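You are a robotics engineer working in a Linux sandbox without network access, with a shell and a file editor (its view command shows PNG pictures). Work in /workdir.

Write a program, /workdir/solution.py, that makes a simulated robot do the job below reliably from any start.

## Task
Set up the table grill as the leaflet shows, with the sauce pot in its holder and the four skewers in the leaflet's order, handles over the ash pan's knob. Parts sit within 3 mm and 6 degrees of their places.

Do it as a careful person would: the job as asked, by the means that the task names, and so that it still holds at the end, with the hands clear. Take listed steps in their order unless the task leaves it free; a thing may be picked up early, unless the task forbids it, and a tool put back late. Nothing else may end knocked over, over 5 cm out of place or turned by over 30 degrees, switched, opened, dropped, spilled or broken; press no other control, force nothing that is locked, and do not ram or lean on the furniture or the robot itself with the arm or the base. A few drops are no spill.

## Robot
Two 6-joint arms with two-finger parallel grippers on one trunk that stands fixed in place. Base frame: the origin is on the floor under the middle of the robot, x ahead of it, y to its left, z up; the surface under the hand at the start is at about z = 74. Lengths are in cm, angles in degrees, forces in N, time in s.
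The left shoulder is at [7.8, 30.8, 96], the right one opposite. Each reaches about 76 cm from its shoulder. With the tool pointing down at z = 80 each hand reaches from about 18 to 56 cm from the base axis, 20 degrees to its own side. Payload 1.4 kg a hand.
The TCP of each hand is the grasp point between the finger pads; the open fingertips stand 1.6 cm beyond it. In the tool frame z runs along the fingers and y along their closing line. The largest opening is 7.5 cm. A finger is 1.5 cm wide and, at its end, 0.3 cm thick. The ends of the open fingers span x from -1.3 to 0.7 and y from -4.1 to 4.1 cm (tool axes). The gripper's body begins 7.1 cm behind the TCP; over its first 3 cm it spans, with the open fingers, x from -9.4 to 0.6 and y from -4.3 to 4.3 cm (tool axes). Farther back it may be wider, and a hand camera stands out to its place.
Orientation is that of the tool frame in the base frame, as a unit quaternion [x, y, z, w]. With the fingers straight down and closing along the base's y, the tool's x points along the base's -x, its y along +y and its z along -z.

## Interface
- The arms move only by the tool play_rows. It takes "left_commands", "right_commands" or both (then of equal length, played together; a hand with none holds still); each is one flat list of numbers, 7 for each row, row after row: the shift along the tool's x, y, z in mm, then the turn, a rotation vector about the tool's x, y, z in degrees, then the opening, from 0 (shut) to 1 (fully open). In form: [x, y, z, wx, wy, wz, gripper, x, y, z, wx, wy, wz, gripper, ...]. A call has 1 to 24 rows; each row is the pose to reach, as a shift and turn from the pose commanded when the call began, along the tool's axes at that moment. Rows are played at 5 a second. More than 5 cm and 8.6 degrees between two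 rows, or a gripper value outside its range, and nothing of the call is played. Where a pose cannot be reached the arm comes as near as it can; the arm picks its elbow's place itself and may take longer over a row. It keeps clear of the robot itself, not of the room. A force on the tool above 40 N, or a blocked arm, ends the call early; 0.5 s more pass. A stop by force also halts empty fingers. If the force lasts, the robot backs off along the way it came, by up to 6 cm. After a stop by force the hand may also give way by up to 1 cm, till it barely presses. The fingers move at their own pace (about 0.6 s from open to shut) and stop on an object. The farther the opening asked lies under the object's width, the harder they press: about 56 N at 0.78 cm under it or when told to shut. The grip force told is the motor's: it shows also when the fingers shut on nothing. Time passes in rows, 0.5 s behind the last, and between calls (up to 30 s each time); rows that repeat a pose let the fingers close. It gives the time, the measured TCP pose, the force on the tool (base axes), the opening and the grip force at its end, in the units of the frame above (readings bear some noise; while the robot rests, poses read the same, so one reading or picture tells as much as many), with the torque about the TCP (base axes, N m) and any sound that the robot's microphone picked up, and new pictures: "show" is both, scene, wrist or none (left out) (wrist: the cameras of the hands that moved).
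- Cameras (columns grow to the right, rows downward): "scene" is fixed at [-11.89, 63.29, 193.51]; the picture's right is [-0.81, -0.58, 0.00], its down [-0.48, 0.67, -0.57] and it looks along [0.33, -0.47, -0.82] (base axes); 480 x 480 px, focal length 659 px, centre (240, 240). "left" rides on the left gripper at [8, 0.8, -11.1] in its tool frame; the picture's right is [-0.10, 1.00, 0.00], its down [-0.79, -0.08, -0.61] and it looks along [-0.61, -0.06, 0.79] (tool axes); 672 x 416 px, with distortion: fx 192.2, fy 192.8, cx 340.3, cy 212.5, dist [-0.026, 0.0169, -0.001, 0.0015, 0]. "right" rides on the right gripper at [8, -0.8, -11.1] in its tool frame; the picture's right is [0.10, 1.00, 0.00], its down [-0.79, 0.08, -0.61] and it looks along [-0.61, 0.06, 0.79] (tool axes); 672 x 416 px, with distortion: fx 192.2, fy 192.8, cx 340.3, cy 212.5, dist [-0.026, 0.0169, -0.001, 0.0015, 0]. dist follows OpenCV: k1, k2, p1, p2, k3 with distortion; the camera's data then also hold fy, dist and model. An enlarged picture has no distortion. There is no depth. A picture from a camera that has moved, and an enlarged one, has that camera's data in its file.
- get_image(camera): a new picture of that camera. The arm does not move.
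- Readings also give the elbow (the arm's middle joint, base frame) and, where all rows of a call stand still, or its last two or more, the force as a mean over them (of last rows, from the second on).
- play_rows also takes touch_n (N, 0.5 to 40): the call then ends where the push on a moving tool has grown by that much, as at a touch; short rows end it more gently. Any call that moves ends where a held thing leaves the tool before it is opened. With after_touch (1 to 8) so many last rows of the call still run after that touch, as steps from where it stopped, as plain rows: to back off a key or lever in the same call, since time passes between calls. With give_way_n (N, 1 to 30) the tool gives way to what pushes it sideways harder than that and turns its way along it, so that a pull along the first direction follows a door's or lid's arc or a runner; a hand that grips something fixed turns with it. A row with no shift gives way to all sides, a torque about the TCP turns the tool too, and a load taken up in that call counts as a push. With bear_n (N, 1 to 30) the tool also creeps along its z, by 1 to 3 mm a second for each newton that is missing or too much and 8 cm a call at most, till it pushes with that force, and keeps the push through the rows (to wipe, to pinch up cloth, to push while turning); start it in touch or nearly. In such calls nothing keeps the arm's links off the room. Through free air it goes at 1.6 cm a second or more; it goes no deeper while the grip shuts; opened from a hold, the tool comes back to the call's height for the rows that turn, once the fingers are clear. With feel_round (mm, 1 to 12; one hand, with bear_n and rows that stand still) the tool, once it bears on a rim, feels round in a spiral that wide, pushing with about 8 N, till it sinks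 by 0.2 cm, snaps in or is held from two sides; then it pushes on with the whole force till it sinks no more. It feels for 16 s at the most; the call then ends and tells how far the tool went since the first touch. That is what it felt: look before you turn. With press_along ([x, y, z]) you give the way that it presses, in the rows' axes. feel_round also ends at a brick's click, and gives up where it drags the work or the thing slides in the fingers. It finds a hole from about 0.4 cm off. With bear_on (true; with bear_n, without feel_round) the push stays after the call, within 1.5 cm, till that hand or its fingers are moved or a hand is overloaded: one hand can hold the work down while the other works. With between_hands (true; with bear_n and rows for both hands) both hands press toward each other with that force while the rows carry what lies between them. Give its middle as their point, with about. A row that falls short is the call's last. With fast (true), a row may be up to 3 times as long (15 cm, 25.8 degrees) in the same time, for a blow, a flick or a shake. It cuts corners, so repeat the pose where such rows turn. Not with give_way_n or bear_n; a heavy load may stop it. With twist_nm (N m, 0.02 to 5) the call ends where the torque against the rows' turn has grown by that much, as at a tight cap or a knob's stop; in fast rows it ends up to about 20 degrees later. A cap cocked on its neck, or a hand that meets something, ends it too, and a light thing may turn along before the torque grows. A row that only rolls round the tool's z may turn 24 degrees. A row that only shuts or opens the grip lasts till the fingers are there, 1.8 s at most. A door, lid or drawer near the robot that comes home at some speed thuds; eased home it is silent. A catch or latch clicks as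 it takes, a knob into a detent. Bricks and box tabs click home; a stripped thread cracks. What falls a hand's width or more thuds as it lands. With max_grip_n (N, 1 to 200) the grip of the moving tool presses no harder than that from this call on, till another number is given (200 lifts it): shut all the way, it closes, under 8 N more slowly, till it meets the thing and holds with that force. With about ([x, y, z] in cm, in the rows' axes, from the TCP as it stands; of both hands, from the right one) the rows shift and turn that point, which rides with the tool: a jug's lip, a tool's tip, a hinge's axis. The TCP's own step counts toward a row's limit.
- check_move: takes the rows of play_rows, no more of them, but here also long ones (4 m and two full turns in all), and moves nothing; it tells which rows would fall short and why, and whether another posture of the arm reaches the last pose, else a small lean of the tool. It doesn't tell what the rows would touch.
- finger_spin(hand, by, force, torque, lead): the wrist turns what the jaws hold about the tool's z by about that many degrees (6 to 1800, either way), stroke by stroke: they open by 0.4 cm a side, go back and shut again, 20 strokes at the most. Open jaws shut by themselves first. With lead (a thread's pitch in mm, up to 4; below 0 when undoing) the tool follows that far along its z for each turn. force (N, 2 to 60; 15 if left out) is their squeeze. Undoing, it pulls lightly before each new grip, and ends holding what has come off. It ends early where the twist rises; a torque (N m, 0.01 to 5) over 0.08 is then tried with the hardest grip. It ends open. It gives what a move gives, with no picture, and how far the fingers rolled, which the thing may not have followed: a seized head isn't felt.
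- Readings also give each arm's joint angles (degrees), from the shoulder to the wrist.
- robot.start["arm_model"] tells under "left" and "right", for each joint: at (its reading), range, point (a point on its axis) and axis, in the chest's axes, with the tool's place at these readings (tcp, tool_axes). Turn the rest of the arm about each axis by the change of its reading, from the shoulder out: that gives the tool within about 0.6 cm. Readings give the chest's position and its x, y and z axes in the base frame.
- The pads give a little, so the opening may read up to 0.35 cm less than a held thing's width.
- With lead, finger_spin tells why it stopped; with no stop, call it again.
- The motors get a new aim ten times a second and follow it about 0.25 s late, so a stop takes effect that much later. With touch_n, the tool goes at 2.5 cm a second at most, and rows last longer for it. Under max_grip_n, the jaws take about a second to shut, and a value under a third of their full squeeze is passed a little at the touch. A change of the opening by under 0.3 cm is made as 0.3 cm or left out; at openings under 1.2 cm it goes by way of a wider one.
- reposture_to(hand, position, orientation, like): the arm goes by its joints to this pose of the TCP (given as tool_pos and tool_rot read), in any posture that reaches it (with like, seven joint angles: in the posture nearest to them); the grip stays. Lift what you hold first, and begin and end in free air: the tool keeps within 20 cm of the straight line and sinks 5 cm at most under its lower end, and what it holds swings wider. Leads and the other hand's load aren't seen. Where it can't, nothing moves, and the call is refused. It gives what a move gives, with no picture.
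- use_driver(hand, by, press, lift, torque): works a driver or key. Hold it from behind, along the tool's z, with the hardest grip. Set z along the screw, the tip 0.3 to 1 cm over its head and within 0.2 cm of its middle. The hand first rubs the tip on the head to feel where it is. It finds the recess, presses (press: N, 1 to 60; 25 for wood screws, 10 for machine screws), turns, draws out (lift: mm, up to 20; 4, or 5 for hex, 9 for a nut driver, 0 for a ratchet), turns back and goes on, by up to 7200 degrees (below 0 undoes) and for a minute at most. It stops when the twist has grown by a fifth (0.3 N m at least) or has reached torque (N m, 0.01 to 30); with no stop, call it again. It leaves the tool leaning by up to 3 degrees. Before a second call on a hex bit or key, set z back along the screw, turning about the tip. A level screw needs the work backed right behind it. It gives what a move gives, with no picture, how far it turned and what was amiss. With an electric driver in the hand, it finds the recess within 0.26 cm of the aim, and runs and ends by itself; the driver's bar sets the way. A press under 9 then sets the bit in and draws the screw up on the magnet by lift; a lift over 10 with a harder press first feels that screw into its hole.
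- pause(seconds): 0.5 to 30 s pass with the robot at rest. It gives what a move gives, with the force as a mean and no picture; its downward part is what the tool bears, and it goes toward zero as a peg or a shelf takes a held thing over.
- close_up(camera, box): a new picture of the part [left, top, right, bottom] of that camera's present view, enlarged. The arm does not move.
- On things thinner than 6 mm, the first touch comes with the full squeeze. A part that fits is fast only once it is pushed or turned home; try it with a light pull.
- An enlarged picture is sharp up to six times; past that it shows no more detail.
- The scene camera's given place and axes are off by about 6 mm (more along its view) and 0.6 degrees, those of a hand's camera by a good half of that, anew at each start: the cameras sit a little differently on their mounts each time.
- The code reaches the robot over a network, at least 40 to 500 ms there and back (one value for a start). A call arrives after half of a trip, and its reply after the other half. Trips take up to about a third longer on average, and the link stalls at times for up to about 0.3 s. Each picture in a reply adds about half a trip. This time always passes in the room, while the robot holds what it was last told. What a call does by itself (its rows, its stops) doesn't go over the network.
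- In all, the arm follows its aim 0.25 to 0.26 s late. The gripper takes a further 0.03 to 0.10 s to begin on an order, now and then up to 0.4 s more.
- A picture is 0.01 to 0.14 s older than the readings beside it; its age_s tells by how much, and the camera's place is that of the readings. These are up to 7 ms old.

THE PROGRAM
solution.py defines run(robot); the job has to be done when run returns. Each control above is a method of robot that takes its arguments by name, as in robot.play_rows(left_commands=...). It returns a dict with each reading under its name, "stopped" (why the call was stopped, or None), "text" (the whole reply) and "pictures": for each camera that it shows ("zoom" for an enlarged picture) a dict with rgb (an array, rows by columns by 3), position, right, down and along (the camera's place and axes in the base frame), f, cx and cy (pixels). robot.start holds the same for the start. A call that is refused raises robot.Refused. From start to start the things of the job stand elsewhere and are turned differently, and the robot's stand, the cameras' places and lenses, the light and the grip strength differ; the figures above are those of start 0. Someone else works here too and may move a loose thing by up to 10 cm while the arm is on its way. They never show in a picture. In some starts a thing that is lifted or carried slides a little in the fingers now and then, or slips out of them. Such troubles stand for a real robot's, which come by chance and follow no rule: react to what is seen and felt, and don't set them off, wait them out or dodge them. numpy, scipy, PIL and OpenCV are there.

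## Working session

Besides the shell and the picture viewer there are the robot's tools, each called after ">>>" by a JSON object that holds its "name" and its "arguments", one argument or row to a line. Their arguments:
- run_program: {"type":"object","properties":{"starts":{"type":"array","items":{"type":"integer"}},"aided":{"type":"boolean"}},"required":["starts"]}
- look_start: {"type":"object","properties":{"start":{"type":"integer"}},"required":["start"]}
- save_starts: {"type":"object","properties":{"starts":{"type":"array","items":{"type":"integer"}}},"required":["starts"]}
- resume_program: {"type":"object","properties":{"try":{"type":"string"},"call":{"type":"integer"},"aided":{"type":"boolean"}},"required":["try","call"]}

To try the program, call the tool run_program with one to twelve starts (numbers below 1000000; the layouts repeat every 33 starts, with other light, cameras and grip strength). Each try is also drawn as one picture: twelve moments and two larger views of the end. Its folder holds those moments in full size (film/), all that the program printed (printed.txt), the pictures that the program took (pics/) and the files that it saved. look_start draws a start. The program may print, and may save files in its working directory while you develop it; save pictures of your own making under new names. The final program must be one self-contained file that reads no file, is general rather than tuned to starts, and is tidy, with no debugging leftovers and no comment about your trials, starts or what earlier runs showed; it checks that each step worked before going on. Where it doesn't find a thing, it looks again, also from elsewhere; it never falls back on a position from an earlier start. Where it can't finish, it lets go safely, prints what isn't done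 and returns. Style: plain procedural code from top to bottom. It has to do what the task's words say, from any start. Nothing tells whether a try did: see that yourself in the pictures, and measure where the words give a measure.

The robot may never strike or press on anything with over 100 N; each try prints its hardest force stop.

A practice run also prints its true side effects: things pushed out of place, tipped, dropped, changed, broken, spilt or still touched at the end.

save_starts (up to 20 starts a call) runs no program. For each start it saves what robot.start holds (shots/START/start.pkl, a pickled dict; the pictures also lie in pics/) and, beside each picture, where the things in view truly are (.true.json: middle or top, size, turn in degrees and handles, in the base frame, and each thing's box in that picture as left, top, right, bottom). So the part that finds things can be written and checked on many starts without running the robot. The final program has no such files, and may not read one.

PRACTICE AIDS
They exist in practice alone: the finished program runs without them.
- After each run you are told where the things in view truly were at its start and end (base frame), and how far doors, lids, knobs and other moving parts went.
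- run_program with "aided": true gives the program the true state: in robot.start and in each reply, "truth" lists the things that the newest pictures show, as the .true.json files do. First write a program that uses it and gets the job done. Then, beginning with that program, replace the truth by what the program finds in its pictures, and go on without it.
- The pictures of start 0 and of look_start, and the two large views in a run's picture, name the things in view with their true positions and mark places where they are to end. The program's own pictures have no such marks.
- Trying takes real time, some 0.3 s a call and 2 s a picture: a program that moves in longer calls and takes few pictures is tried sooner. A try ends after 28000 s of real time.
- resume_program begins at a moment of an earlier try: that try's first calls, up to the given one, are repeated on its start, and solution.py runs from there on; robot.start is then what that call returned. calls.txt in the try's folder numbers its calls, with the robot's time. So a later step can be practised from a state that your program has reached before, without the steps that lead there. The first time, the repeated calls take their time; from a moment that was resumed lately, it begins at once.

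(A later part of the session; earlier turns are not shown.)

>>> {"name": "run_program", "arguments": {
  "starts": [30,25],
  "aided": true
}}

```text
start 30: the program crashed; ended at 125 s after 43 calls; force stops 0; side effects: none; picture: runs/016_start30/film.png
truly, at the start (base frame, cm): table grill middle [41.0, -8.3, 78.6], turned -94.0 degrees; ash pan middle [32.8, 22.5, 75.4], turned 71.0 degrees; fire grate middle [59.0, 17.9, 75.6], turned 180.0 degrees; notched rail middle [43.9, 42.7, 77.4], turned -7.0 degrees; notched rail middle [43.4, 38.4, 77.4], turned -7.0 degrees; sausage skewer middle [40.3, -45.9, 77.3], turned -90.0 degrees; maize skewer middle [40.2, -36.3, 77.3], turned -90.0 degrees; pepper skewer middle [40.3, -50.7, 77.3], turned -90.0 degrees; cheese skewer middle [40.3, -41.1, 77.3], turned -90.0 degrees; sauce pot middle [55.4, -0.1, 76.2], turned 177.0 degrees; rail stand middle [43.7, 40.5, 75.0], turned -97.0 degrees; skewer rest middle [43.7, -43.5, 76.3], turned -90.0 degrees
truly, at the end (base frame, cm): table grill middle [41.0, -8.3, 78.6], turned -94.0 degrees; ash pan middle [33.7, 22.6, 75.4], turned 70.0 degrees; fire grate middle [59.0, 17.9, 75.6], turned 180.0 degrees; notched rail middle [43.9, 42.7, 77.4], turned -7.0 degrees; notched rail middle [43.4, 38.4, 77.4], turned -7.0 degrees; sausage skewer middle [40.3, -45.9, 77.3], turned -90.0 degrees; maize skewer middle [40.2, -36.3, 77.3], turned -90.0 degrees; pepper skewer middle [40.3, -50.7, 77.3], turned -90.0 degrees; cheese skewer middle [40.3, -41.1, 77.3], turned -90.0 degrees; sauce pot middle [55.4, -0.1, 76.2], turned 177.0 degrees; rail stand middle [43.7, 40.5, 75.0], turned -97.0 degrees; skewer rest middle [43.7, -43.5,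 76.3], turned -90.0 degrees
Traceback (most recent call last):
  File "solution.py", line 1731, in run
    bring(job, name)
    ~~~~~^^^^^^^^^^^
  File "solution.py", line 1703, in bring
    pick(job, hand, name, GRASPS[name][k])
    ~~~~^^^^^^^^^^^^^^^^^^^^^^^^^^^^^^^^^^
  File "solution.py", line 1496, in pick
    glide(job, hand, shift(0, 0, 3.5) @ tool_pose(job, hand), 0.25)
    ~~~~~^^^^^^^^^^^^^^^^^^^^^^^^^^^^^^^^^^^^^^^^^^^^^^^^^^^^^^^^^^
  File "solution.py", line 1206, in glide
    glide_to_aim(job, hand, aim_for(job, hand, T), pace)
    ~~~~~~~~~~~~^^^^^^^^^^^^^^^^^^^^^^^^^^^^^^^^^^^^^^^^
  File "solution.py", line 1201, in glide_to_aim
    play(job, hand, rocked(hand, path + [aim] * 12, np.r_[np.full(len(path), 1.25), np.linspace(1.5, 0.9, 12)]))
    ~~~~^^^^^^^^^^^^^^^^^^^^^^^^^^^^^^^^^^^^^^^^^^^^^^^^^^^^^^^^^^^^^^^^^^^^^^^^^^^^^^^^^^^^^^^^^^^^^^^^^^^^^^^^
  File "solution.py", line 1174, in play
    raise RuntimeError(f"the {hand} arm was stopped: {job.reply['stopped']}")
RuntimeError: the left arm was stopped: stopped in row 17 (left hand): the held thing left the tool; the commanded pose is now the measured one

start 25: the program crashed; ended at 590 s after 276 calls; force stops 0; side effects: tg grate is still touched; picture: runs/016_start25/film.png
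truly, at the start (base frame, cm): table grill middle [50.0, -8.1, 78.6], turned -90.0 degrees; ash pan middle [38.1, 23.8, 75.4], turned -90.0 degrees; fire grate middle [63.4, 21.0, 75.6], turned -57.0 degrees; notched rail middle [48.0, 40.0, 77.4], turned 0.0 degrees; notched rail middle [48.0, 35.6, 77.4], turned 0.0 degrees; sausage skewer middle [45.5, -40.7, 77.3], turned -90.0 degrees; maize skewer middle [45.5, -31.1, 77.3], turned -90.0 degrees; pepper skewer middle [45.5, -45.5, 77.3], turned -90.0 degrees; cheese skewer middle [45.5, -35.9, 77.3], turned -90.0 degrees; sauce pot middle [32.7, -14.9, 76.2], turned 158.0 degrees; rail stand middle [48.0, 37.8, 75.0], turned -90.0 degrees; skewer rest middle [49.0, -38.3, 76.3], turned -90.0 degrees
truly, at the end (base frame, cm): table grill middle [45.6, -5.0, 78.6], turned -92.0 degrees; ash pan middle [43.6, -2.1, 76.8], turned -92.0 degrees; fire grate middle [45.7, -2.3, 85.5], turned -91.0 degrees; notched rail middle [48.0, 40.0, 77.4], turned 0.0 degrees; notched rail middle [48.0, 35.6, 77.4], turned 0.0 degrees; sausage skewer middle [45.5, -40.7, 77.3], turned -90.0 degrees; maize skewer middle [45.5, -31.1, 77.3], turned -90.0 degrees; pepper skewer middle [45.5, -45.5, 77.3], turned -90.0 degrees; cheese skewer middle [45.5, -35.9, 77.3], turned -90.0 degrees; sauce pot middle [32.7, -14.9, 76.2], turned 158.0 degrees; skewer rest middle [49.0, -38.3, 76.3], turned -90.0 degrees; rail stand middle [48.0, 37.8, 75.0], turned -90.0 degrees; leaflet middle [81.9, -25.0, 87.3], turned -90.0 degrees
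Traceback (most recent call last):
  File "solution.py", line 1731, in run
    bring(job, name)
    ~~~~~^^^^^^^^^^^
  File "solution.py", line 1704, in bring
    return slide_in_pan(job, hand, seat) if name == "ash pan" else lower_into(job, hand, seat)
                                                                   ~~~~~~~~~~^^^^^^^^^^^^^^^^^
  File "solution.py", line 1526, in lower_into
    home_in(job, hand, "grill", seat, above, (0.17, 0.45, 1.2), 4)
    ~~~~~~~^^^^^^^^^^^^^^^^^^^^^^^^^^^^^^^^^^^^^^^^^^^^^^^^^^^^^^^
  File "solution.py", line 1459, in home_in
    watch(job, hand, focus)
    ~~~~~^^^^^^^^^^^^^^^^^^
  File "solution.py", line 1475, in watch
    raise RuntimeError(f"the {name} is not seen where it was")
RuntimeError: the grill is not seen where it was
```

```bash
cd /workdir; grep -vE "locate|register|order" runs/016_start30/trace.txt | cut -c1-220 | sed 's/ lag .*//' | head -150
```

```text
[12 27 21] mount left [-0.17 -0.18 -0.17 -0.01 -0.02  0.04] {'tips': (np.float64(0.5090172136675953), np.float64(4717.830500918915))}
[25 58 41] mount right [ 0.57  0.06 -0.13  0.01 -0.02  0.02] {'tips': (np.float64(0.5060622827403429), np.float64(5017.261925252733))}
[25 58 60] plan 1 [ 41.91  -4.9   74.    -0.    -0.   -94.17] []
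[25 58 60] STATE ash pan
[25 58 60] bring ash pan 0.00 left 1 0
[32 100 85] look 1 l corr 0.59 4.9 *ash p 0.63/6163 
[35 106 90] look 2 l corr 0.09 0.2 *ash p 0.64/6493 
[35 106 90] home ash pan None 3.60 [-0.08 -0.06 -0.03 -0.06 -0.01 -0.06]
[38 113 95] look 3 l corr 0.08 0.2 *ash p 0.64/6828 
[38 113 95] home ash pan None 0 [ 0.06  0.28  0.03 -0.34 -0.12  0.03]
[41 118 98] look 4 l corr 0.06 0.3 *ash p 0.63/7413 
[41 118 98] home ash pan None 0 [ 0.02 -0.06  0.11  0.15  0.09 -0.05]
[42 120 100] closed ash pan 3.55 [-0.02  0.06 -0.11 -0.15 -0.09  0.05]
[43 120 104] TEXT ['stopped in row 17 (left hand): the held thing left the tool; the commanded pose is now the measured one']
```

```bash
cd /workdir; grep -vE "locate|register|order" runs/016_start25/trace.txt | cut -c1-240 | sed '/home/s/ lag .*//' | sed 's/^\[\([0-9]*\) [0-9]* [0-9]*\]/\1/'
```

```text
12 mount left [ 0.01  0.06 -0.34  0.06  0.01  0.01] {'tips': (np.float64(0.35531106989896516), np.float64(4835.974848903864))}
25 mount right [-0.17  0.07  0.11 -0.23 -0.06  0.1 ] {'tips': (np.float64(0.45367399467993386), np.float64(4687.1620307419))}
25 plan 3 [ 46.81  -0.91  74.     0.     0.   -89.73] []
30 look 1 r corr 0.62 1.5 *grill 0.70/5828 
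33 look 2 r corr 0.14 0.2 *grill 0.74/5587 
33 home grill None 3.60 [ 0.26  0.16  0.14 -0.65  0.15  0.14]
36 look 3 r corr 0.10 0.1 *grill 0.74/5616 
36 home grill None 0 [ 0.16  0.25  0.01 -0.36  0.04  0.07]
39 look 4 r corr 0.03 0.1 *grill 0.75/5697 
39 home grill None 0 [-0.01 -0.04 -0.35  0.19 -0.18  0.08]
42 look 5 r corr 0.04 0.1 *grill 0.75/5656 
42 home grill None 0 [ 0.01 -0.01  0.02 -0.05  0.05  0.08]
43 closed grill 0.40 [-0.01  0.01 -0.02  0.05 -0.05 -0.08]
44 drag 0 [ 1.88  1.93  0.14  1.42 -1.04  0.35] lag [ 1.56 -1.87  0.02  1.51  1.05 -0.47] 0.40 [2.9, -7.0, -0.1]
46 drag 1 [ 2.02  0.9   0.33  2.56 -4.62 -0.65] lag [ 2.93 -2.78 -0.02  3.04  4.5   0.14] 0.44 [9.1, -3.4, 0.1]
49 look 6 r corr 0.54 1.0 *grill 0.55/5680 
49 drag 2 [ 1.13 -0.32  0.27 -0.38 -2.88 -1.53] lag [ 3.63 -2.62 -0.08  2.42  6.02  1.22] 0.44 [10.9, -3.3, 1.2]
52 look 7 r corr 0.36 0.5 *grill 0.62/5200 
58 look 8 r corr 0.28 0.2 *grill 0.81/5151 ash p 0.41/332 
58 STATE ash pan
58 bring ash pan 1.50 left 1 0
65 look 9 l corr 0.88 3.4 *ash p 0.60/5972 
68 look 10 l corr 0.25 0.9 *ash p 0.72/6441 
68 home ash pan None 3.60 [-0.1  -0.26 -0.18 -0.1   0.81 -0.27]
71 look 11 l corr 0.09 0.2 *ash p 0.73/7413 
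71 home ash pan None 0 [-0.03 -0.07 -0.    0.35  0.17 -0.29]
72 closed ash pan 3.52 [ 0.03  0.07  0.   -0.35 -0.17  0.29]
79 look 12 l corr 0.42 0.7 *grill 0.74/3063 *ash p 0.78/6880 skewe 0.47/612  | ash pan true [ -1.08 -16.35  12.6 ] err [-0.05  0.18 -0.07] yaw -0.2 tilt 1 est 1.2
83 look 13 l corr 0.27 0.3 *grill 0.78/2391 *ash p 0.77/6868  | ash pan true [ -0.1  -15.82   6.3 ] err [-0.37  0.11  0.03] yaw -0.6 tilt 0 est 0.5
83 home grill ash pan 3 [-0.5   0.11  0.2  -0.18 -0.43 -0.6 ]
86 look 14 l corr 0.31 0.3 *grill 0.80/2438 *ash p 0.77/6857  | ash pan true [  0.5 -15.8   6.2] err [ 0.    0.16 -0.08] yaw -0.6 tilt 1 est 0.4
86 home grill ash pan 3 [ 0.53  0.2  -0.06  0.38  0.02  0.44]
89 look 15 l corr 0.09 0.3 *grill 0.83/1865 *ash p 0.76/6903  | ash pan true [  0.11 -16.11   3.2 ] err [-0.09  0.14 -0.19] yaw -0.0 tilt 1 est 0.2
89 home grill ash pan 0 [ 0.02 -0.15 -0.14  0.05  0.22 -0.02]
92 look 16 l corr 0.09 0.2 *grill 0.79/2486 *ash p 0.76/5455  | ash pan true [ -0.1  -12.92   3.2 ] err [ 0.03  0.26 -0.12] yaw -0.8 tilt 1 est 0.5
92 home grill ash pan 0 [-0.05 -0.14  0.   -0.31 -0.35  0.16]
96 look 17 l corr 0.19 0.3 *grill 0.77/4448 *ash p 0.76/5826 skewe 0.45/200  | ash pan true [ 0.16 -6.1   3.3 ] err [-0.01  0.24 -0.15] yaw -0.1 tilt 1 est 0.8
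96 home grill ash pan 0 [ 0.14 -0.06  0.11 -0.76 -0.36 -0.13]
103 look 18 l corr 0.18 0.3 *grill 0.82/4259 *ash p 0.68/5034  | grill true [ 3.29 10.61  3.2 ] err [-0.1  -0.18  0.69] yaw 0.9 tilt 0 est 0.5
103 STATE ash pan
107 look 19 l corr 0.15 0.1 *grill 0.81/5107 *ash p 0.72/5050 skewe 0.48/255  | ash pan true [-0.14 -6.12  2.8 ] err [ 0.01  0.15 -0.14] yaw -1.0 tilt 0 est 0.6
111 look 20 l corr 0.05 0.1 *grill 0.84/3535 skewe 0.45/247 
111 home grill None 0 [ 0.03  0.1  -0.07  0.11  0.17  0.27]
115 look 21 l corr 0.11 0.3 *grill 0.76/2910 *ash p 0.57/6197  | ash pan true [ 0.13 -2.2   2.8 ] err [-0.27  0.08  0.18] yaw 0.1 tilt 0 est 1.6
115 push 0.40 0.15 [-0.12 -6.63  1.69 -1.32 -0.82  0.06]
118 look 22 l corr 0.09 0.4 *grill 0.79/2861 *ash p 0.64/6511  | ash pan true [ 0.13 -2.2   2.8 ] err [-0.28  0.02  0.26] yaw -0.0 tilt 0 est 1.9
118 push 1.00 0.20 [-0.14 -6.7   1.81 -1.85 -0.55 -0.02]
121 look 23 l corr 0.08 0.1 *grill 0.79/2848 *ash p 0.70/5987  | ash pan true [ 0.13 -2.2   2.8 ] err [-0.28  0.16  0.3 ] yaw -0.2 tilt 0 est 3.0
121 push 1.80 0.17 [-0.17 -6.59  1.94 -2.93 -0.41 -0.21]
122 STATE ash pan
126 look 24 l corr 0.12 0.3 *grill 0.82/4259 *ash p 0.60/4837  | ash pan true [ 0.13 -2.2   2.8 ] err [-0.27  0.1   0.43] yaw -0.2 tilt 0 est 3.7
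130 look 25 l corr 0.35 0.6 *grill 0.77/2696 
130 home grill None 0 [ 0.12 -0.02 -0.28  0.45  0.52 -0.64]
133 look 26 l corr 0.12 0.5 *grill 0.77/2838 *ash p 0.61/5644  | ash pan true [ 0.13 -2.2   2.8 ] err [-0.25  0.08  0.43] yaw -0.1 tilt 0 est 2.8
133 push 0.40 -0.04 [-0.13 -6.66  2.06 -2.83 -0.05 -0.12]
136 look 27 l corr 0.18 0.0 *grill 0.75/2845 *ash p 0.63/5565  | ash pan true [ 0.13 -2.2   2.8 ] err [-0.24  0.09  0.44] yaw -0.1 tilt 0 est 2.8
136 push 1.00 0.04 [-0.13 -6.65  2.06 -2.75  0.11 -0.1 ]
139 look 28 l corr 0.05 0.6 *grill 0.79/2898 *ash p 0.64/5259  | ash pan true [ 0.13 -2.2   2.8 ] err [-0.23  0.12  0.35] yaw -0.1 tilt 0 est 3.0
139 push 1.80 0.06 [-0.11 -6.63  1.98 -3.02 -0.16 -0.15]
141 STATE ash pan
145 look 29 l corr 0.59 1.0 *grill 0.76/4315 *ash p 0.71/4644  | ash pan true [ 0.13 -2.2   2.8 ] err [-0.26 -0.09  0.21] yaw -0.5 tilt 0 est 2.1
149 look 30 l corr 0.58 0.6 *grill 0.74/3256 
149 home grill None 0 [ 0.27  0.07  0.24 -0.4  -0.07  0.13]
152 look 31 l corr 0.33 0.3 *grill 0.70/3026 *ash p 0.79/5384  | ash pan true [ 0.13 -2.2   2.8 ] err [-0.31  0.    0.03] yaw -0.7 tilt 0 est 1.4
152 push 0.40 0.06 [-0.22 -6.7   1.51 -0.96 -1.01 -0.73]
155 look 32 l corr 0.32 0.5 *grill 0.71/2978 *ash p 0.79/5394  | ash pan true [ 0.13 -2.2   2.8 ] err [-0.32 -0.    0.16] yaw -0.6 tilt 0 est 0.9
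155 push 1.00 0.02 [-0.23 -6.69  1.61 -0.63 -0.63 -0.55]
158 look 33 l corr 0.06 0.2 *grill 0.74/2970 *ash p 0.80/5275 skewe 0.44/206  | ash pan true [ 0.13 -2.2   2.8 ] err [-0.32  0.01  0.18] yaw -0.5 tilt 0 est 0.7
158 push 1.80 -0.01 [-0.23 -6.68  1.63 -0.59 -0.44 -0.55]
159 STATE ash pan
163 look 34 l corr 0.21 0.7 *grill 0.72/4653 *ash p 0.75/4926  | ash pan true [ 0.13 -2.2   2.8 ] err [-0.28  0.02  0.04] yaw -0.7 tilt 0 est 1.5
167 look 35 l corr 0.26 0.2 *grill 0.73/3208 
167 home grill None 0 [ 0.1   0.09  0.03 -0.05  0.15  0.03]
170 look 36 l corr 0.16 0.3 *grill 0.70/2936 *ash p 0.80/5681  | ash pan true [ 0.13 -2.2   2.8 ] err [-0.31  0.01  0.03] yaw -0.8 tilt 0 est 1.5
170 push 0.40 0.07 [-0.22 -6.69  1.5  -0.96 -1.18 -0.79]
173 look 37 l corr 0.30 0.2 *grill 0.72/3002 *ash p 0.79/5457  | ash pan true [ 0.13 -2.2   2.8 ] err [-0.32 -0.01  0.05] yaw -0.7 tilt 0 est 1.5
173 push 1.00 -0.01 [-0.22 -6.72  1.54 -1.07 -1.02 -0.7 ]
176 look 38 l corr 0.04 0.5 *grill 0.73/2945 *ash p 0.80/5273 skewe 0.41/222  | ash pan true [ 0.13 -2.2   2.8 ] err [-0.33  0.01  0.17] yaw -0.5 tilt 0 est 1.0
176 push 1.80 -0.03 [-0.23 -6.69  1.62 -0.7  -0.66 -0.55]
177 done ash pan (np.float64(0.3126523239682602), np.float64(1.1140693274952223))
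177 STATE grate
177 bring grate inf left 0 0
182 look 39 l corr 0.96 1.4 *grate 0.85/13186 
185 look 40 l corr 0.18 0.8 *grate 0.84/12583 
185 home grate None 1.50 [-0.22  0.01 -0.28 -0.03 -0.05 -0.11]
188 look 41 l corr 0.02 0.1 *grate 0.84/12140 
188 home grate None 1.50 [ 0.06  0.04  0.07 -0.04  0.08  0.05]
193 STATE grate
199 bring grate inf left 0 0
204 look 42 l corr 0.29 0.2 *grate 0.85/12950 leafl 0.44/709 secon 0.44/266 
207 look 43 l corr 0.06 0.1 *grate 0.84/12334 
207 home grate None 1.50 [-0.21  0.2  -0.24 -0.27 -0.06 -0.15]
210 look 44 l corr 0.05 0.1 *grate 0.84/11772 
210 home grate None 1.50 [ 0.26  0.08  0.11 -0.23  0.32  0.12]
215 STATE grate
221 bring grate 2.18 left 9 1
226 look 45 l corr 0.33 0.8 skewe 0.35/235 *grate 0.83/13948 
229 look 46 l corr 0.23 0.1 *grate 0.86/14350 
229 home grate None 3.60 [ 0.25 -0.1   0.09  0.37  0.53 -0.17]
232 look 47 l corr 0.15 0.2 *grate 0.84/15248 
232 home grate None 0 [ 0.58 -0.43  0.39  0.88  0.94 -0.3 ]
235 look 48 l corr 0.06 0.1 *grate 0.85/14824 
235 home grate None 0 [-0.46  0.32 -0.3  -0.7  -0.55  0.39]
238 look 49 l corr 0.11 0.2 *grate 0.85/15114 
238 home grate None 0 [-0.29  0.11 -0.18 -0.35 -0.4   0.15]
239 closed grate 0.80 [ 0.29 -0.11  0.17  0.35  0.4  -0.15]
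245 look 50 l corr 0.34 0.4 *grill 0.66/2324 skewe 0.14/244 *grate 0.82/15077  | grate true [-0.24 -0.32 12.6 ] err [-0.25  0.01  0.15] yaw -0.1 tilt 3 est 2.2
248 look 51 l corr 0.38 0.8 *grill 0.63/1198 *grate 0.83/15009  | grate true [ 0.24  0.1  11.7 ] err [-0.3   0.11  0.21] yaw 0.1 tilt 1 est 1.1
248 home grill grate 5.80 [ 0.06 -0.19 -0.07  1.08  0.29  0.07]
251 look 52 l corr 0.24 1.0 *grill 0.76/1382 *grate 0.82/14947  | grate true [ 0.16 -0.3  11.7 ] err [-0.29  0.1   0.02] yaw -0.9 tilt 0 est 1.1
251 home grill grate 5.80 [ 0.14  0.22 -0.26  1.13  0.19  0.09]
254 look 53 l corr 0.17 1.0 *grill 0.76/2540 *grate 0.76/14876  | grate true [-0.03 -0.51 11.5 ] err [-0.22  0.01  0.1 ] yaw 0.0 tilt 1 est 1.0
254 home grill grate 5.80 [ 0.29  0.49 -0.38  0.09 -0.96  0.01]
257 look 54 l corr 0.33 1.5 *grill 0.55/1416 *grate 0.82/14926  | grate true [ 0.64  0.12 12.8 ] err [-0.62 -0.18  0.24] yaw -0.3 tilt 1 est 2.9
257 home grill grate 5.80 [-0.07 -0.01  1.06 -2.22  1.88 -0.3 ]
261 look 55 l corr 0.45 0.7 *grill 0.74/3659 *grate 0.47/14145  | grate true [1.24 0.34 8.7 ] err [-0.3  -0.04  0.02] yaw -0.4 tilt 13 est 3.8
261 home grill grate 0.50 [-1.04 -0.3   2.04 -0.17  3.79 -0.43]
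264 look 56 l corr 0.22 0.3 *grill 0.82/3324 *grate 0.48/13894  | grate true [1.24 0.34 8.6 ] err [-0.21 -0.09 -0.09] yaw -0.1 tilt 14 est 4.2
264 home grill grate 0.50 [-1.14 -0.28  1.83 -1.15  4.   -0.11]
267 look 57 l corr 0.10 0.9 *grill 0.82/3599 *grate 0.49/13633  | grate true [1.24 0.34 8.6 ] err [-0.19 -0.01 -0.21] yaw 0.0 tilt 14 est 3.9
267 home grill grate 0.50 [-1.15 -0.33  1.71 -0.3   3.89  0.01]
270 look 58 l corr 0.37 0.4 *grill 0.75/4433 ash p 0.45/1209 *grate 0.44/13416 pot 0.50/286  | grate true [-0.65 -0.03  8.2 ] err [-0.21  0.   -0.14] yaw -0.9 tilt 8 est 4.0
270 home grill grate 5.80 [ 0.98  0.05 -3.92  1.32 -3.82  0.13]
273 look 59 l corr 0.23 0.3 *grill 0.76/3713 *grate 0.45/13688  | grate true [-0.25 -0.12 10.1 ] err [-0.66 -0.06  0.05] yaw -0.9 tilt 9 est 2.4
273 home grill grate 5.80 [ 0.95  0.22 -1.83  2.29 -0.82  0.12]
276 look 60 l corr 0.32 1.4 *grill 0.40/1863 skewe 0.36/215 *grate 0.51/13225  | grate true [ 0.35  0.01 11.5 ] err [-0.28  0.03  0.02] yaw -1.1 tilt 9 est 1.9
```

View /workdir/runs/016_start25/film.png

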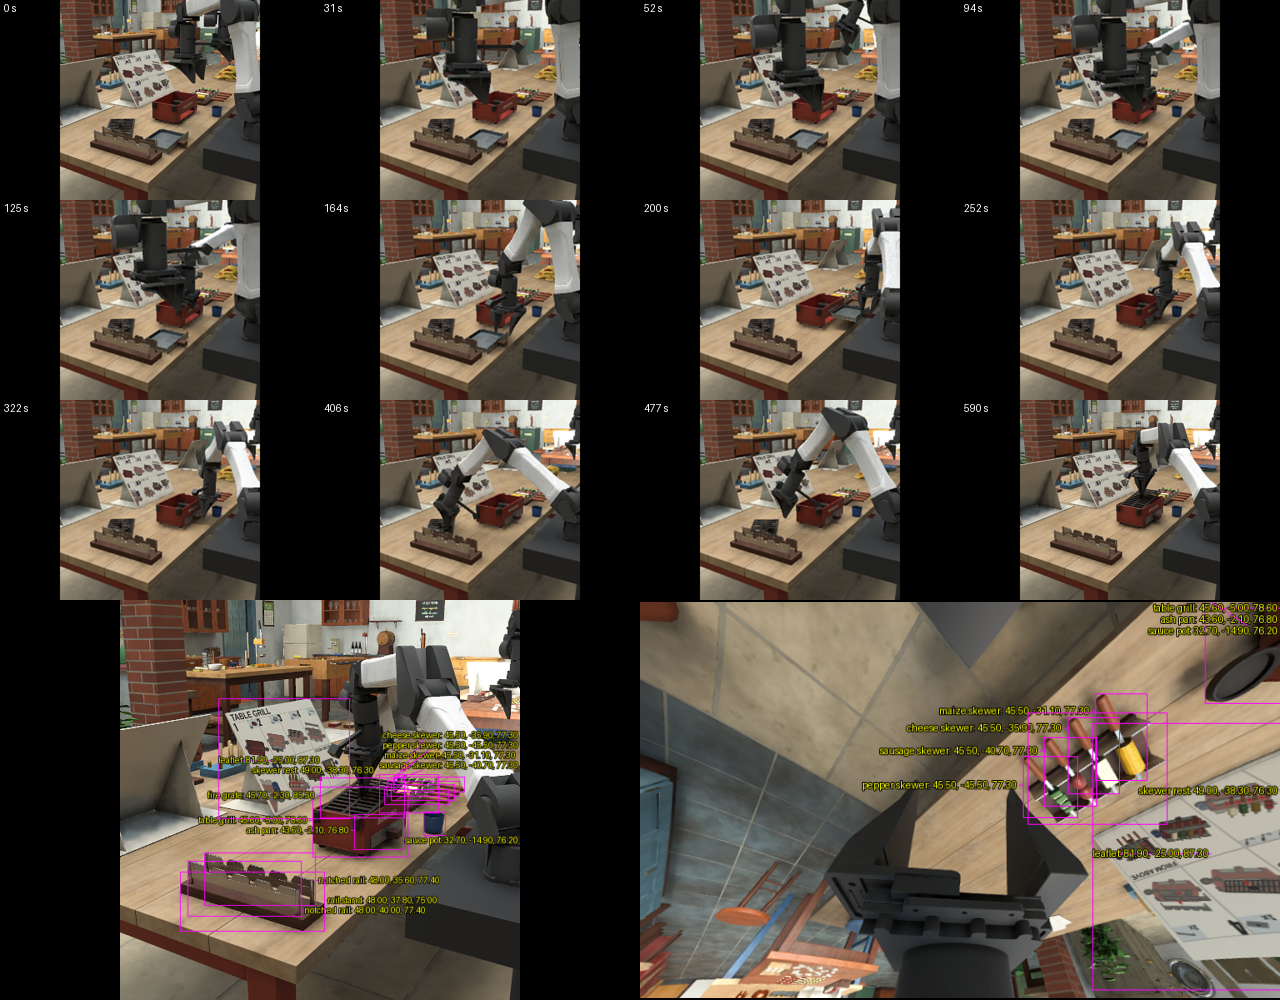

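```bash
cd /workdir; wc -l src/*; cat src/a_geo.py src/b_shape.py src/c_things.py
```

```text
   75 src/a_geo.py
   80 src/b_shape.py
  118 src/c_things.py
  214 src/d_fit.py
   92 src/e_arm.py
  273 src/f_see.py
  292 src/g_plan.py
   89 src/h_move.py
  198 src/i_look.py
  225 src/j_work.py
   64 src/z_run.py
 1720 total
import itertools
from types import SimpleNamespace

import cv2
import numpy as np
from scipy.sparse import csr_matrix
from scipy.sparse.csgraph import dijkstra
from scipy.spatial.transform import Rotation

TABLE = 74.0
SIDE = {"left": 1.0, "right": -1.0}
OTHER = {"left": "right", "right": "left"}
UP = np.array([0.0, 0.0, 1.0])


# ---------------------------------------------------------------- poses (4 x 4 matrices; cm, degrees)

def pose(R=None, p=(0, 0, 0)):
    T = np.eye(4)
    if R is not None:
        T[:3, :3] = R
    T[:3, 3] = p
    return T


def shift(x, y, z):
    return pose(p=(x, y, z))


def spin(axis, degrees):
    c, s = np.cos(np.radians(degrees)), np.sin(np.radians(degrees))
    i, j = (axis + 1) % 3, (axis + 2) % 3
    T = np.eye(4)
    T[i, i], T[i, j], T[j, i], T[j, j] = c, -s, s, c
    return T


def flat(x, y, yaw, z=TABLE):
    return shift(x, y, z) @ spin(2, yaw)


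def inv(T):
    return pose(T[:3, :3].T, -T[:3, :3].T @ T[:3, 3])


def carry(T, points):
    return np.asarray(points, float) @ T[:3, :3].T + T[:3, 3]


def to_six(T):
    return np.r_[T[:3, 3], Rotation.from_matrix(T[:3, :3]).as_rotvec(degrees=True)]


def from_six(v):
    return pose(Rotation.from_rotvec(np.array(v[3:], float), degrees=True).as_matrix(), v[:3])


def gap(A, B):
    """Distance and angle between two poses."""
    v = to_six(inv(A) @ B)
    return np.linalg.norm(v[:3]), np.linalg.norm(v[3:])


def yaw_of(T):
    return np.degrees(np.arctan2(T[1, 0], T[0, 0]))


def unit(v):
    return v / np.maximum(np.linalg.norm(v, axis=-1, keepdims=True), 1e-9)


def blend(A, B, t):
    return A @ from_six(to_six(inv(A) @ B) * t)


# ---------------------------------------------------------------- shapes, made of convex prisms

def prism(outline, a, b, axis=2, scale=1.0):
    """A convex outline drawn out from a to b along an axis; its far end may be scaled."""
    outline = np.array(outline, float)
    far = outline.mean(0) + (outline - outline.mean(0)) * scale
    return np.array([np.insert(outline, axis, a, 1), np.insert(far, axis, b, 1)])


def box(x0, x1, y0, y1, z0, z1):
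    return prism([(x0, y0), (x1, y0), (x1, y1), (x0, y1)], z0, z1)


def rod(u, v, radius, a, b, axis=2, scale=1.0, sides=20):
    t = np.arange(sides) * 2 * np.pi / sides
    return prism(np.c_[u + radius * np.cos(t), v + radius * np.sin(t)], a, b, axis, scale)


def wall(p, q, thick, z0, z1):
    """An upright wall on the left of the line from p to q."""
    p, q = np.array(p, float), np.array(q, float)
    n = unit(np.array([p[1] - q[1], q[0] - p[0]])) * thick
    return prism([p, q, q + n, p + n], z0, z1)


def faces_of(solid):
    low, high = solid
    normals = np.cross(np.roll(low, -1, 0) - low, high - low)
    caps = [np.cross(end[1] - end[0], end[2] - end[0]) for end in solid]
    normals, anchors = unit(np.vstack([normals, caps])), np.vstack([low, low[0], high[0]])
    normals *= np.sign(np.sum(normals * (anchors - solid.mean((0, 1))), 1))[:, None]
    return np.c_[normals, -np.sum(normals * anchors, 1)]


def depth_outside(shape, points):
    """How far points lie outside a shape (never more than the true distance; below 0 inside)."""
    side = points @ shape["planes"][:, :3].T + shape["planes"][:, 3]
    return np.maximum.reduceat(side, shape["starts"], 1).min(1)


def hull(solids):
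    planes = [faces_of(s) for s in solids]
    corners = np.vstack([s.reshape(-1, 3) for s in solids])
    middle = (corners.min(0) + corners.max(0)) / 2
    return {"planes": np.vstack(planes), "starts": np.cumsum([0] + [len(p) for p in planes[:-1]]), "corners": corners,
            "middle": middle, "radius": np.linalg.norm(corners - middle, axis=1).max()}


def make_shape(parts, rings=(), step=0.35):
    """parts: (colour, solid) pairs; rings: solids of which only the top outline shows, like the mouth of a hole."""
    shape = hull([solid for _, solid in parts])
    rows = []
    for colour, solid in list(parts) + [("", r) for r in rings]:
        normals, n = faces_of(solid)[:, :3], solid.shape[1]
        for i in range(n):
            j = (i + 1) % n
            edges = [(solid[1, i], solid[1, j], normals[i], normals[n + 1])]
            if colour:
                edges += [(solid[0, i], solid[0, j], normals[i], normals[n]),
                          (solid[0, j], solid[1, j], normals[i], normals[j])]
            for a, b, n1, n2 in edges:
                length = np.linalg.norm(b - a)
                count = int(np.ceil(length / step - 1e-6))
                for t in (np.arange(count) + 0.5) / count:
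                    rows.append(np.r_[a + (b - a) * t, unit(b - a), n1 if colour else n2, n2, length / count,
                                      not colour or n1 @ n2 < 0.8])
    rows = np.array(rows)
    p, n1, n2 = rows[:, :3], rows[:, 6:9], rows[:, 9:12]
    along1, along2 = unit(n2 - n1 * np.sum(n1 * n2, 1)[:, None]), unit(n1 - n2 * np.sum(n1 * n2, 1)[:, None])
    buried = depth_outside(shape, p + 0.03 * unit(n1 + n2)) < 0
    covered1 = depth_outside(shape, p + 0.03 * (n1 - along1)) < 0
    covered2 = depth_outside(shape, p + 0.03 * (n2 - along2)) < 0
    rows[covered1, 6:9], rows[covered2, 9:12] = n2[covered1], n1[covered2]
    rows = rows[np.where(buried, covered1 != covered2, ~(covered1 | covered2))]
    shape.update(points=rows[:, :3], runs=rows[:, 3:6], n1=rows[:, 6:9], n2=rows[:, 9:12], lengths=rows[:, 12],
                 sharp=rows[:, 13] > 0, parts=parts, bulk=[solid for _, solid in parts],
                 outline=rows[:, 12] @ np.maximum(rows[:, 13], 0.15) / 2)
    return shape


# ---------------------------------------------------------------- the things of the job, each in its own frame

def grill_shape():
    """Origin on the table under the box; x toward the pot's holder, the slot for the ash pan on the -y side."""
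    parts = [("red", box(-11, 11, -6.5, 6.5, 1.04, 1.4)), ("red", box(-11, 11, 6.13, 6.5, 1.4, 9.2)),
             ("red", box(-7.75, 7.75, -6.5, -6.13, 3.88, 9.2)),
             ("black", rod(16, 0, 2.8, 4.6, 5.72, sides=28)), ("black", box(11, 13.4, -0.97, 0.97, 4.2, 5.0))]
    rings = [rod(16, 0, 2.45, 4.6, 5.72, sides=28)]
    for s in (-1, 1):
        parts += [("red", box(s * 10.63, s * 11, -6.13, 6.13, 1.4, 9.2)), ("red", box(s * 7.75, s * 11, -6.5, -6.13, 1.4, 9.2)),
                  ("black", box(s * 7.75, s * 10.63, -6.13, 6.13, 1.4, 4.58))]
        parts += [("black", rod(s * 11.8, y, 0.9, 6.62, 9.17, sides=16)) for y in (-5, 5)]
        rings += [rod(s * 11.8, y, 0.46, 6.62, 9.17, sides=12) for y in (-5, 5)]
    return make_shape(parts, rings)


def pan_shape():
    """Origin at the foot of the front plate's back; the tray runs along +y, the knob along -y."""
    rim = [(-7.55, 0), (7.55, 0), (7.55, 11.3), (6.65, 12.2), (-6.65, 12.2), (-7.55, 11.3)]
    parts = [("steel", box(-8.4, 8.4, -0.3, 0, 0, 2.8)), ("steel", prism(rim, 0, 0.35)),
             ("brown", box(-1.28, 1.28, -3.25, -0.3, 0.5, 2.3))]
    return make_shape(parts + [("steel", wall(rim[i - 1], rim[i], 0.26, 0.35, 1.78)) for i in range(6)])


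def grate_shape():
    parts = [("black", box(-9.65, 9.65, -0.37, 0.37, 0, 0.42)), ("black", box(-1.9, 1.9, -0.36, 0.36, 0.42, 3.2))]
    for s in (-1, 1):
        parts += [("black", box(-10.2, 10.2, s * 5.05, s * 5.8, 0, 0.42)), ("black", box(s * 9.65, s * 10.2, -5.05, 5.05, 0, 0.42))]
    parts += [("black", box(x - 0.28, x + 0.28, -5.05, 5.05, 0, 0.42)) for x in 1.805 * np.arange(-4.5, 5)]
    return make_shape(parts, step=0.6)


def notched_plate(half, foot, top, y):
    """The solids of an upright plate with four notches for skewers."""
    floor = top - 1.45
    solids = [prism([(-half, foot), (half, foot), (half, floor), (-half, floor)], y - 0.15, y + 0.15, 1)]
    for k in range(5):
        a, b = (k - 2.5) * 4.8, (k - 1.5) * 4.8
        outline = [(a + 0.5, floor), (a + 0.5, top - 0.77), (a + 1.09, top)] if k else [(-half, floor), (-half, top)]
        outline += [(b - 1.09, top), (b - 0.5, top - 0.77), (b - 0.5, floor)] if k < 4 else [(half, top), (half, floor)]
        solids.append(prism(outline, y - 0.15, y + 0.15, 1))
    return [("mirror", solid) for solid in solids]


def rail_shape():
    """Origin midway between the lower ends of its two pins."""
    return make_shape(notched_plate(11.8, 2.82, 5.98, 0) + [("mirror", solid) for x in (-11.8, 11.8) for solid in
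                      (rod(x, 0, 0.38, 0.4, 6, sides=12), rod(x, 0, 0.38, 0.4, 0, scale=0.5, sides=12))])


def stand_shape():
    holes = [rod(x, y, 0.52, 0, 2, sides=12) for x in (-11.8, 11.8) for y in (-2.2, 2.2)]
    return make_shape([("brown", box(-13.5, 13.5, -3.4, 3.4, 0, 2))], holes)


def rest_shape():
    return make_shape([("brown", box(-11.38, 11.38, -6, 6, 0, 1.25))]
                      + notched_plate(11.38, 1.25, 4.57, -5) + notched_plate(11.38, 1.25, 4.57, 5))


def pot_shape():
    return make_shape([("blue", rod(0, 0, 2.1, 0, 4.35, scale=2.47 / 2.1, sides=32))])


def skewer_shape(food):
    """Origin in the middle of the food; the blade lies flat and points along +y."""
    parts = [("handle", rod(0, 0, 0.79, -14.5, -7.53, 1, sides=16)), ("mirror", box(-0.33, 0.33, -7.53, 7.6, -0.1, 0.1))]
    if food == "maize":
        parts.append(("yellow", rod(0, 0, 1.5, -3.92, 3.92, 1, sides=16)))
    if food == "cheese":
        parts.append(("cream", box(-1.27, 1.27, -3.88, 3.88, -0.95, 0.95)))
    if food == "pepper":
        parts += [("green", box(-1.16, 1.16, y - 0.7, y + 0.7, -1.16, 1.16)) for y in 2.07 * np.arange(-1.5, 2)]
    if food == "sausage":
        for y in (-1.96, 1.96):
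            parts += [("red", rod(0, 0, 1.34, y - 1, y + 1, 1, sides=16))]
            parts += [("red", rod(0, 0, 1.34, y + s, y + s * 1.96, 1, 0.6, sides=16)) for s in (-1, 1)]
    return make_shape(parts)


BOARD = shift(0, -9.65, 0) @ spin(0, -28)


def leaflet_shape():
    """Origin under the middle of its easel; the board faces -y, and BOARD is the frame of its printed face."""
    shape = make_shape([("paper", carry(BOARD, box(-21, 21, 0, 0.3, 0, 29.7)))], step=0.8)
    shape["bulk"] = [box(-21, 21, 2.33 * k - 9.65, 9.65, 0, 4.4 * k + 4.4) for k in range(6)]
    return shape


FOODS = ("sausage", "maize", "pepper", "cheese")
SLOTS = (-7.2, -2.4, 2.4, 7.2)
RAILS = ("first rail", "second rail")
SHAPES = {"grill": grill_shape(), "ash pan": pan_shape(), "grate": grate_shape(), "rail stand": stand_shape(),
          "skewer rest": rest_shape(), "pot": pot_shape(), "leaflet": leaflet_shape(), **{name: rail_shape() for name in RAILS},
          **{food: skewer_shape(food) for food in FOODS}}




def finger_solids(opening, grow=0.0):
    """The two fingers in the tool's frame; each cut gives z, the front's x, the back's x and the thickness."""
    cuts = [(1.55 + grow, 0.52, -0.65, 0.25), (0.6, 0.52, -1.56, 0.45), (-1, 0.62, -2.65, 0.6), (-2.5, 0.79, -3.57, 0.98),
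            (-4, 0.94, -4.59, 1.45), (-5.5, 1.1, -7.1, 1.9), (-6.9, 1.1, -10, 2.7)]
    inner, solids = opening / 2 - grow, []
    for s in (-1, 1):
        rings = [[(front + grow, s * inner, z), (back - grow, s * inner, z), (back - grow, s * (inner + 0.2 + 2 * grow), z),
                  (front + grow, s * (inner + thick + 2 * grow), z)] for z, front, back, thick in cuts]
        solids += [np.array(rings[i:i + 2]) for i in range(len(cuts) - 1)]
    return solids


def hand_solids(opening, grow=0.0):
    return finger_solids(opening, grow) + [box(-9.6, 1.0, -4.5, 4.5, -9.3, -6.9), rod(-4.4, 0, 3.2, -27, -9.3, sides=8)]


CAMERA_SOLIDS = [box(7.7, 9.9, -2, 2, -13.2, -11), box(-1.5, 7.7, -1.2, 1.2, -13.2, -11.6)]
FINGERTIPS = make_shape([("black", solid) for k, solid in enumerate(finger_solids(7.5)) if k % 6 < 4], step=0.2)
```

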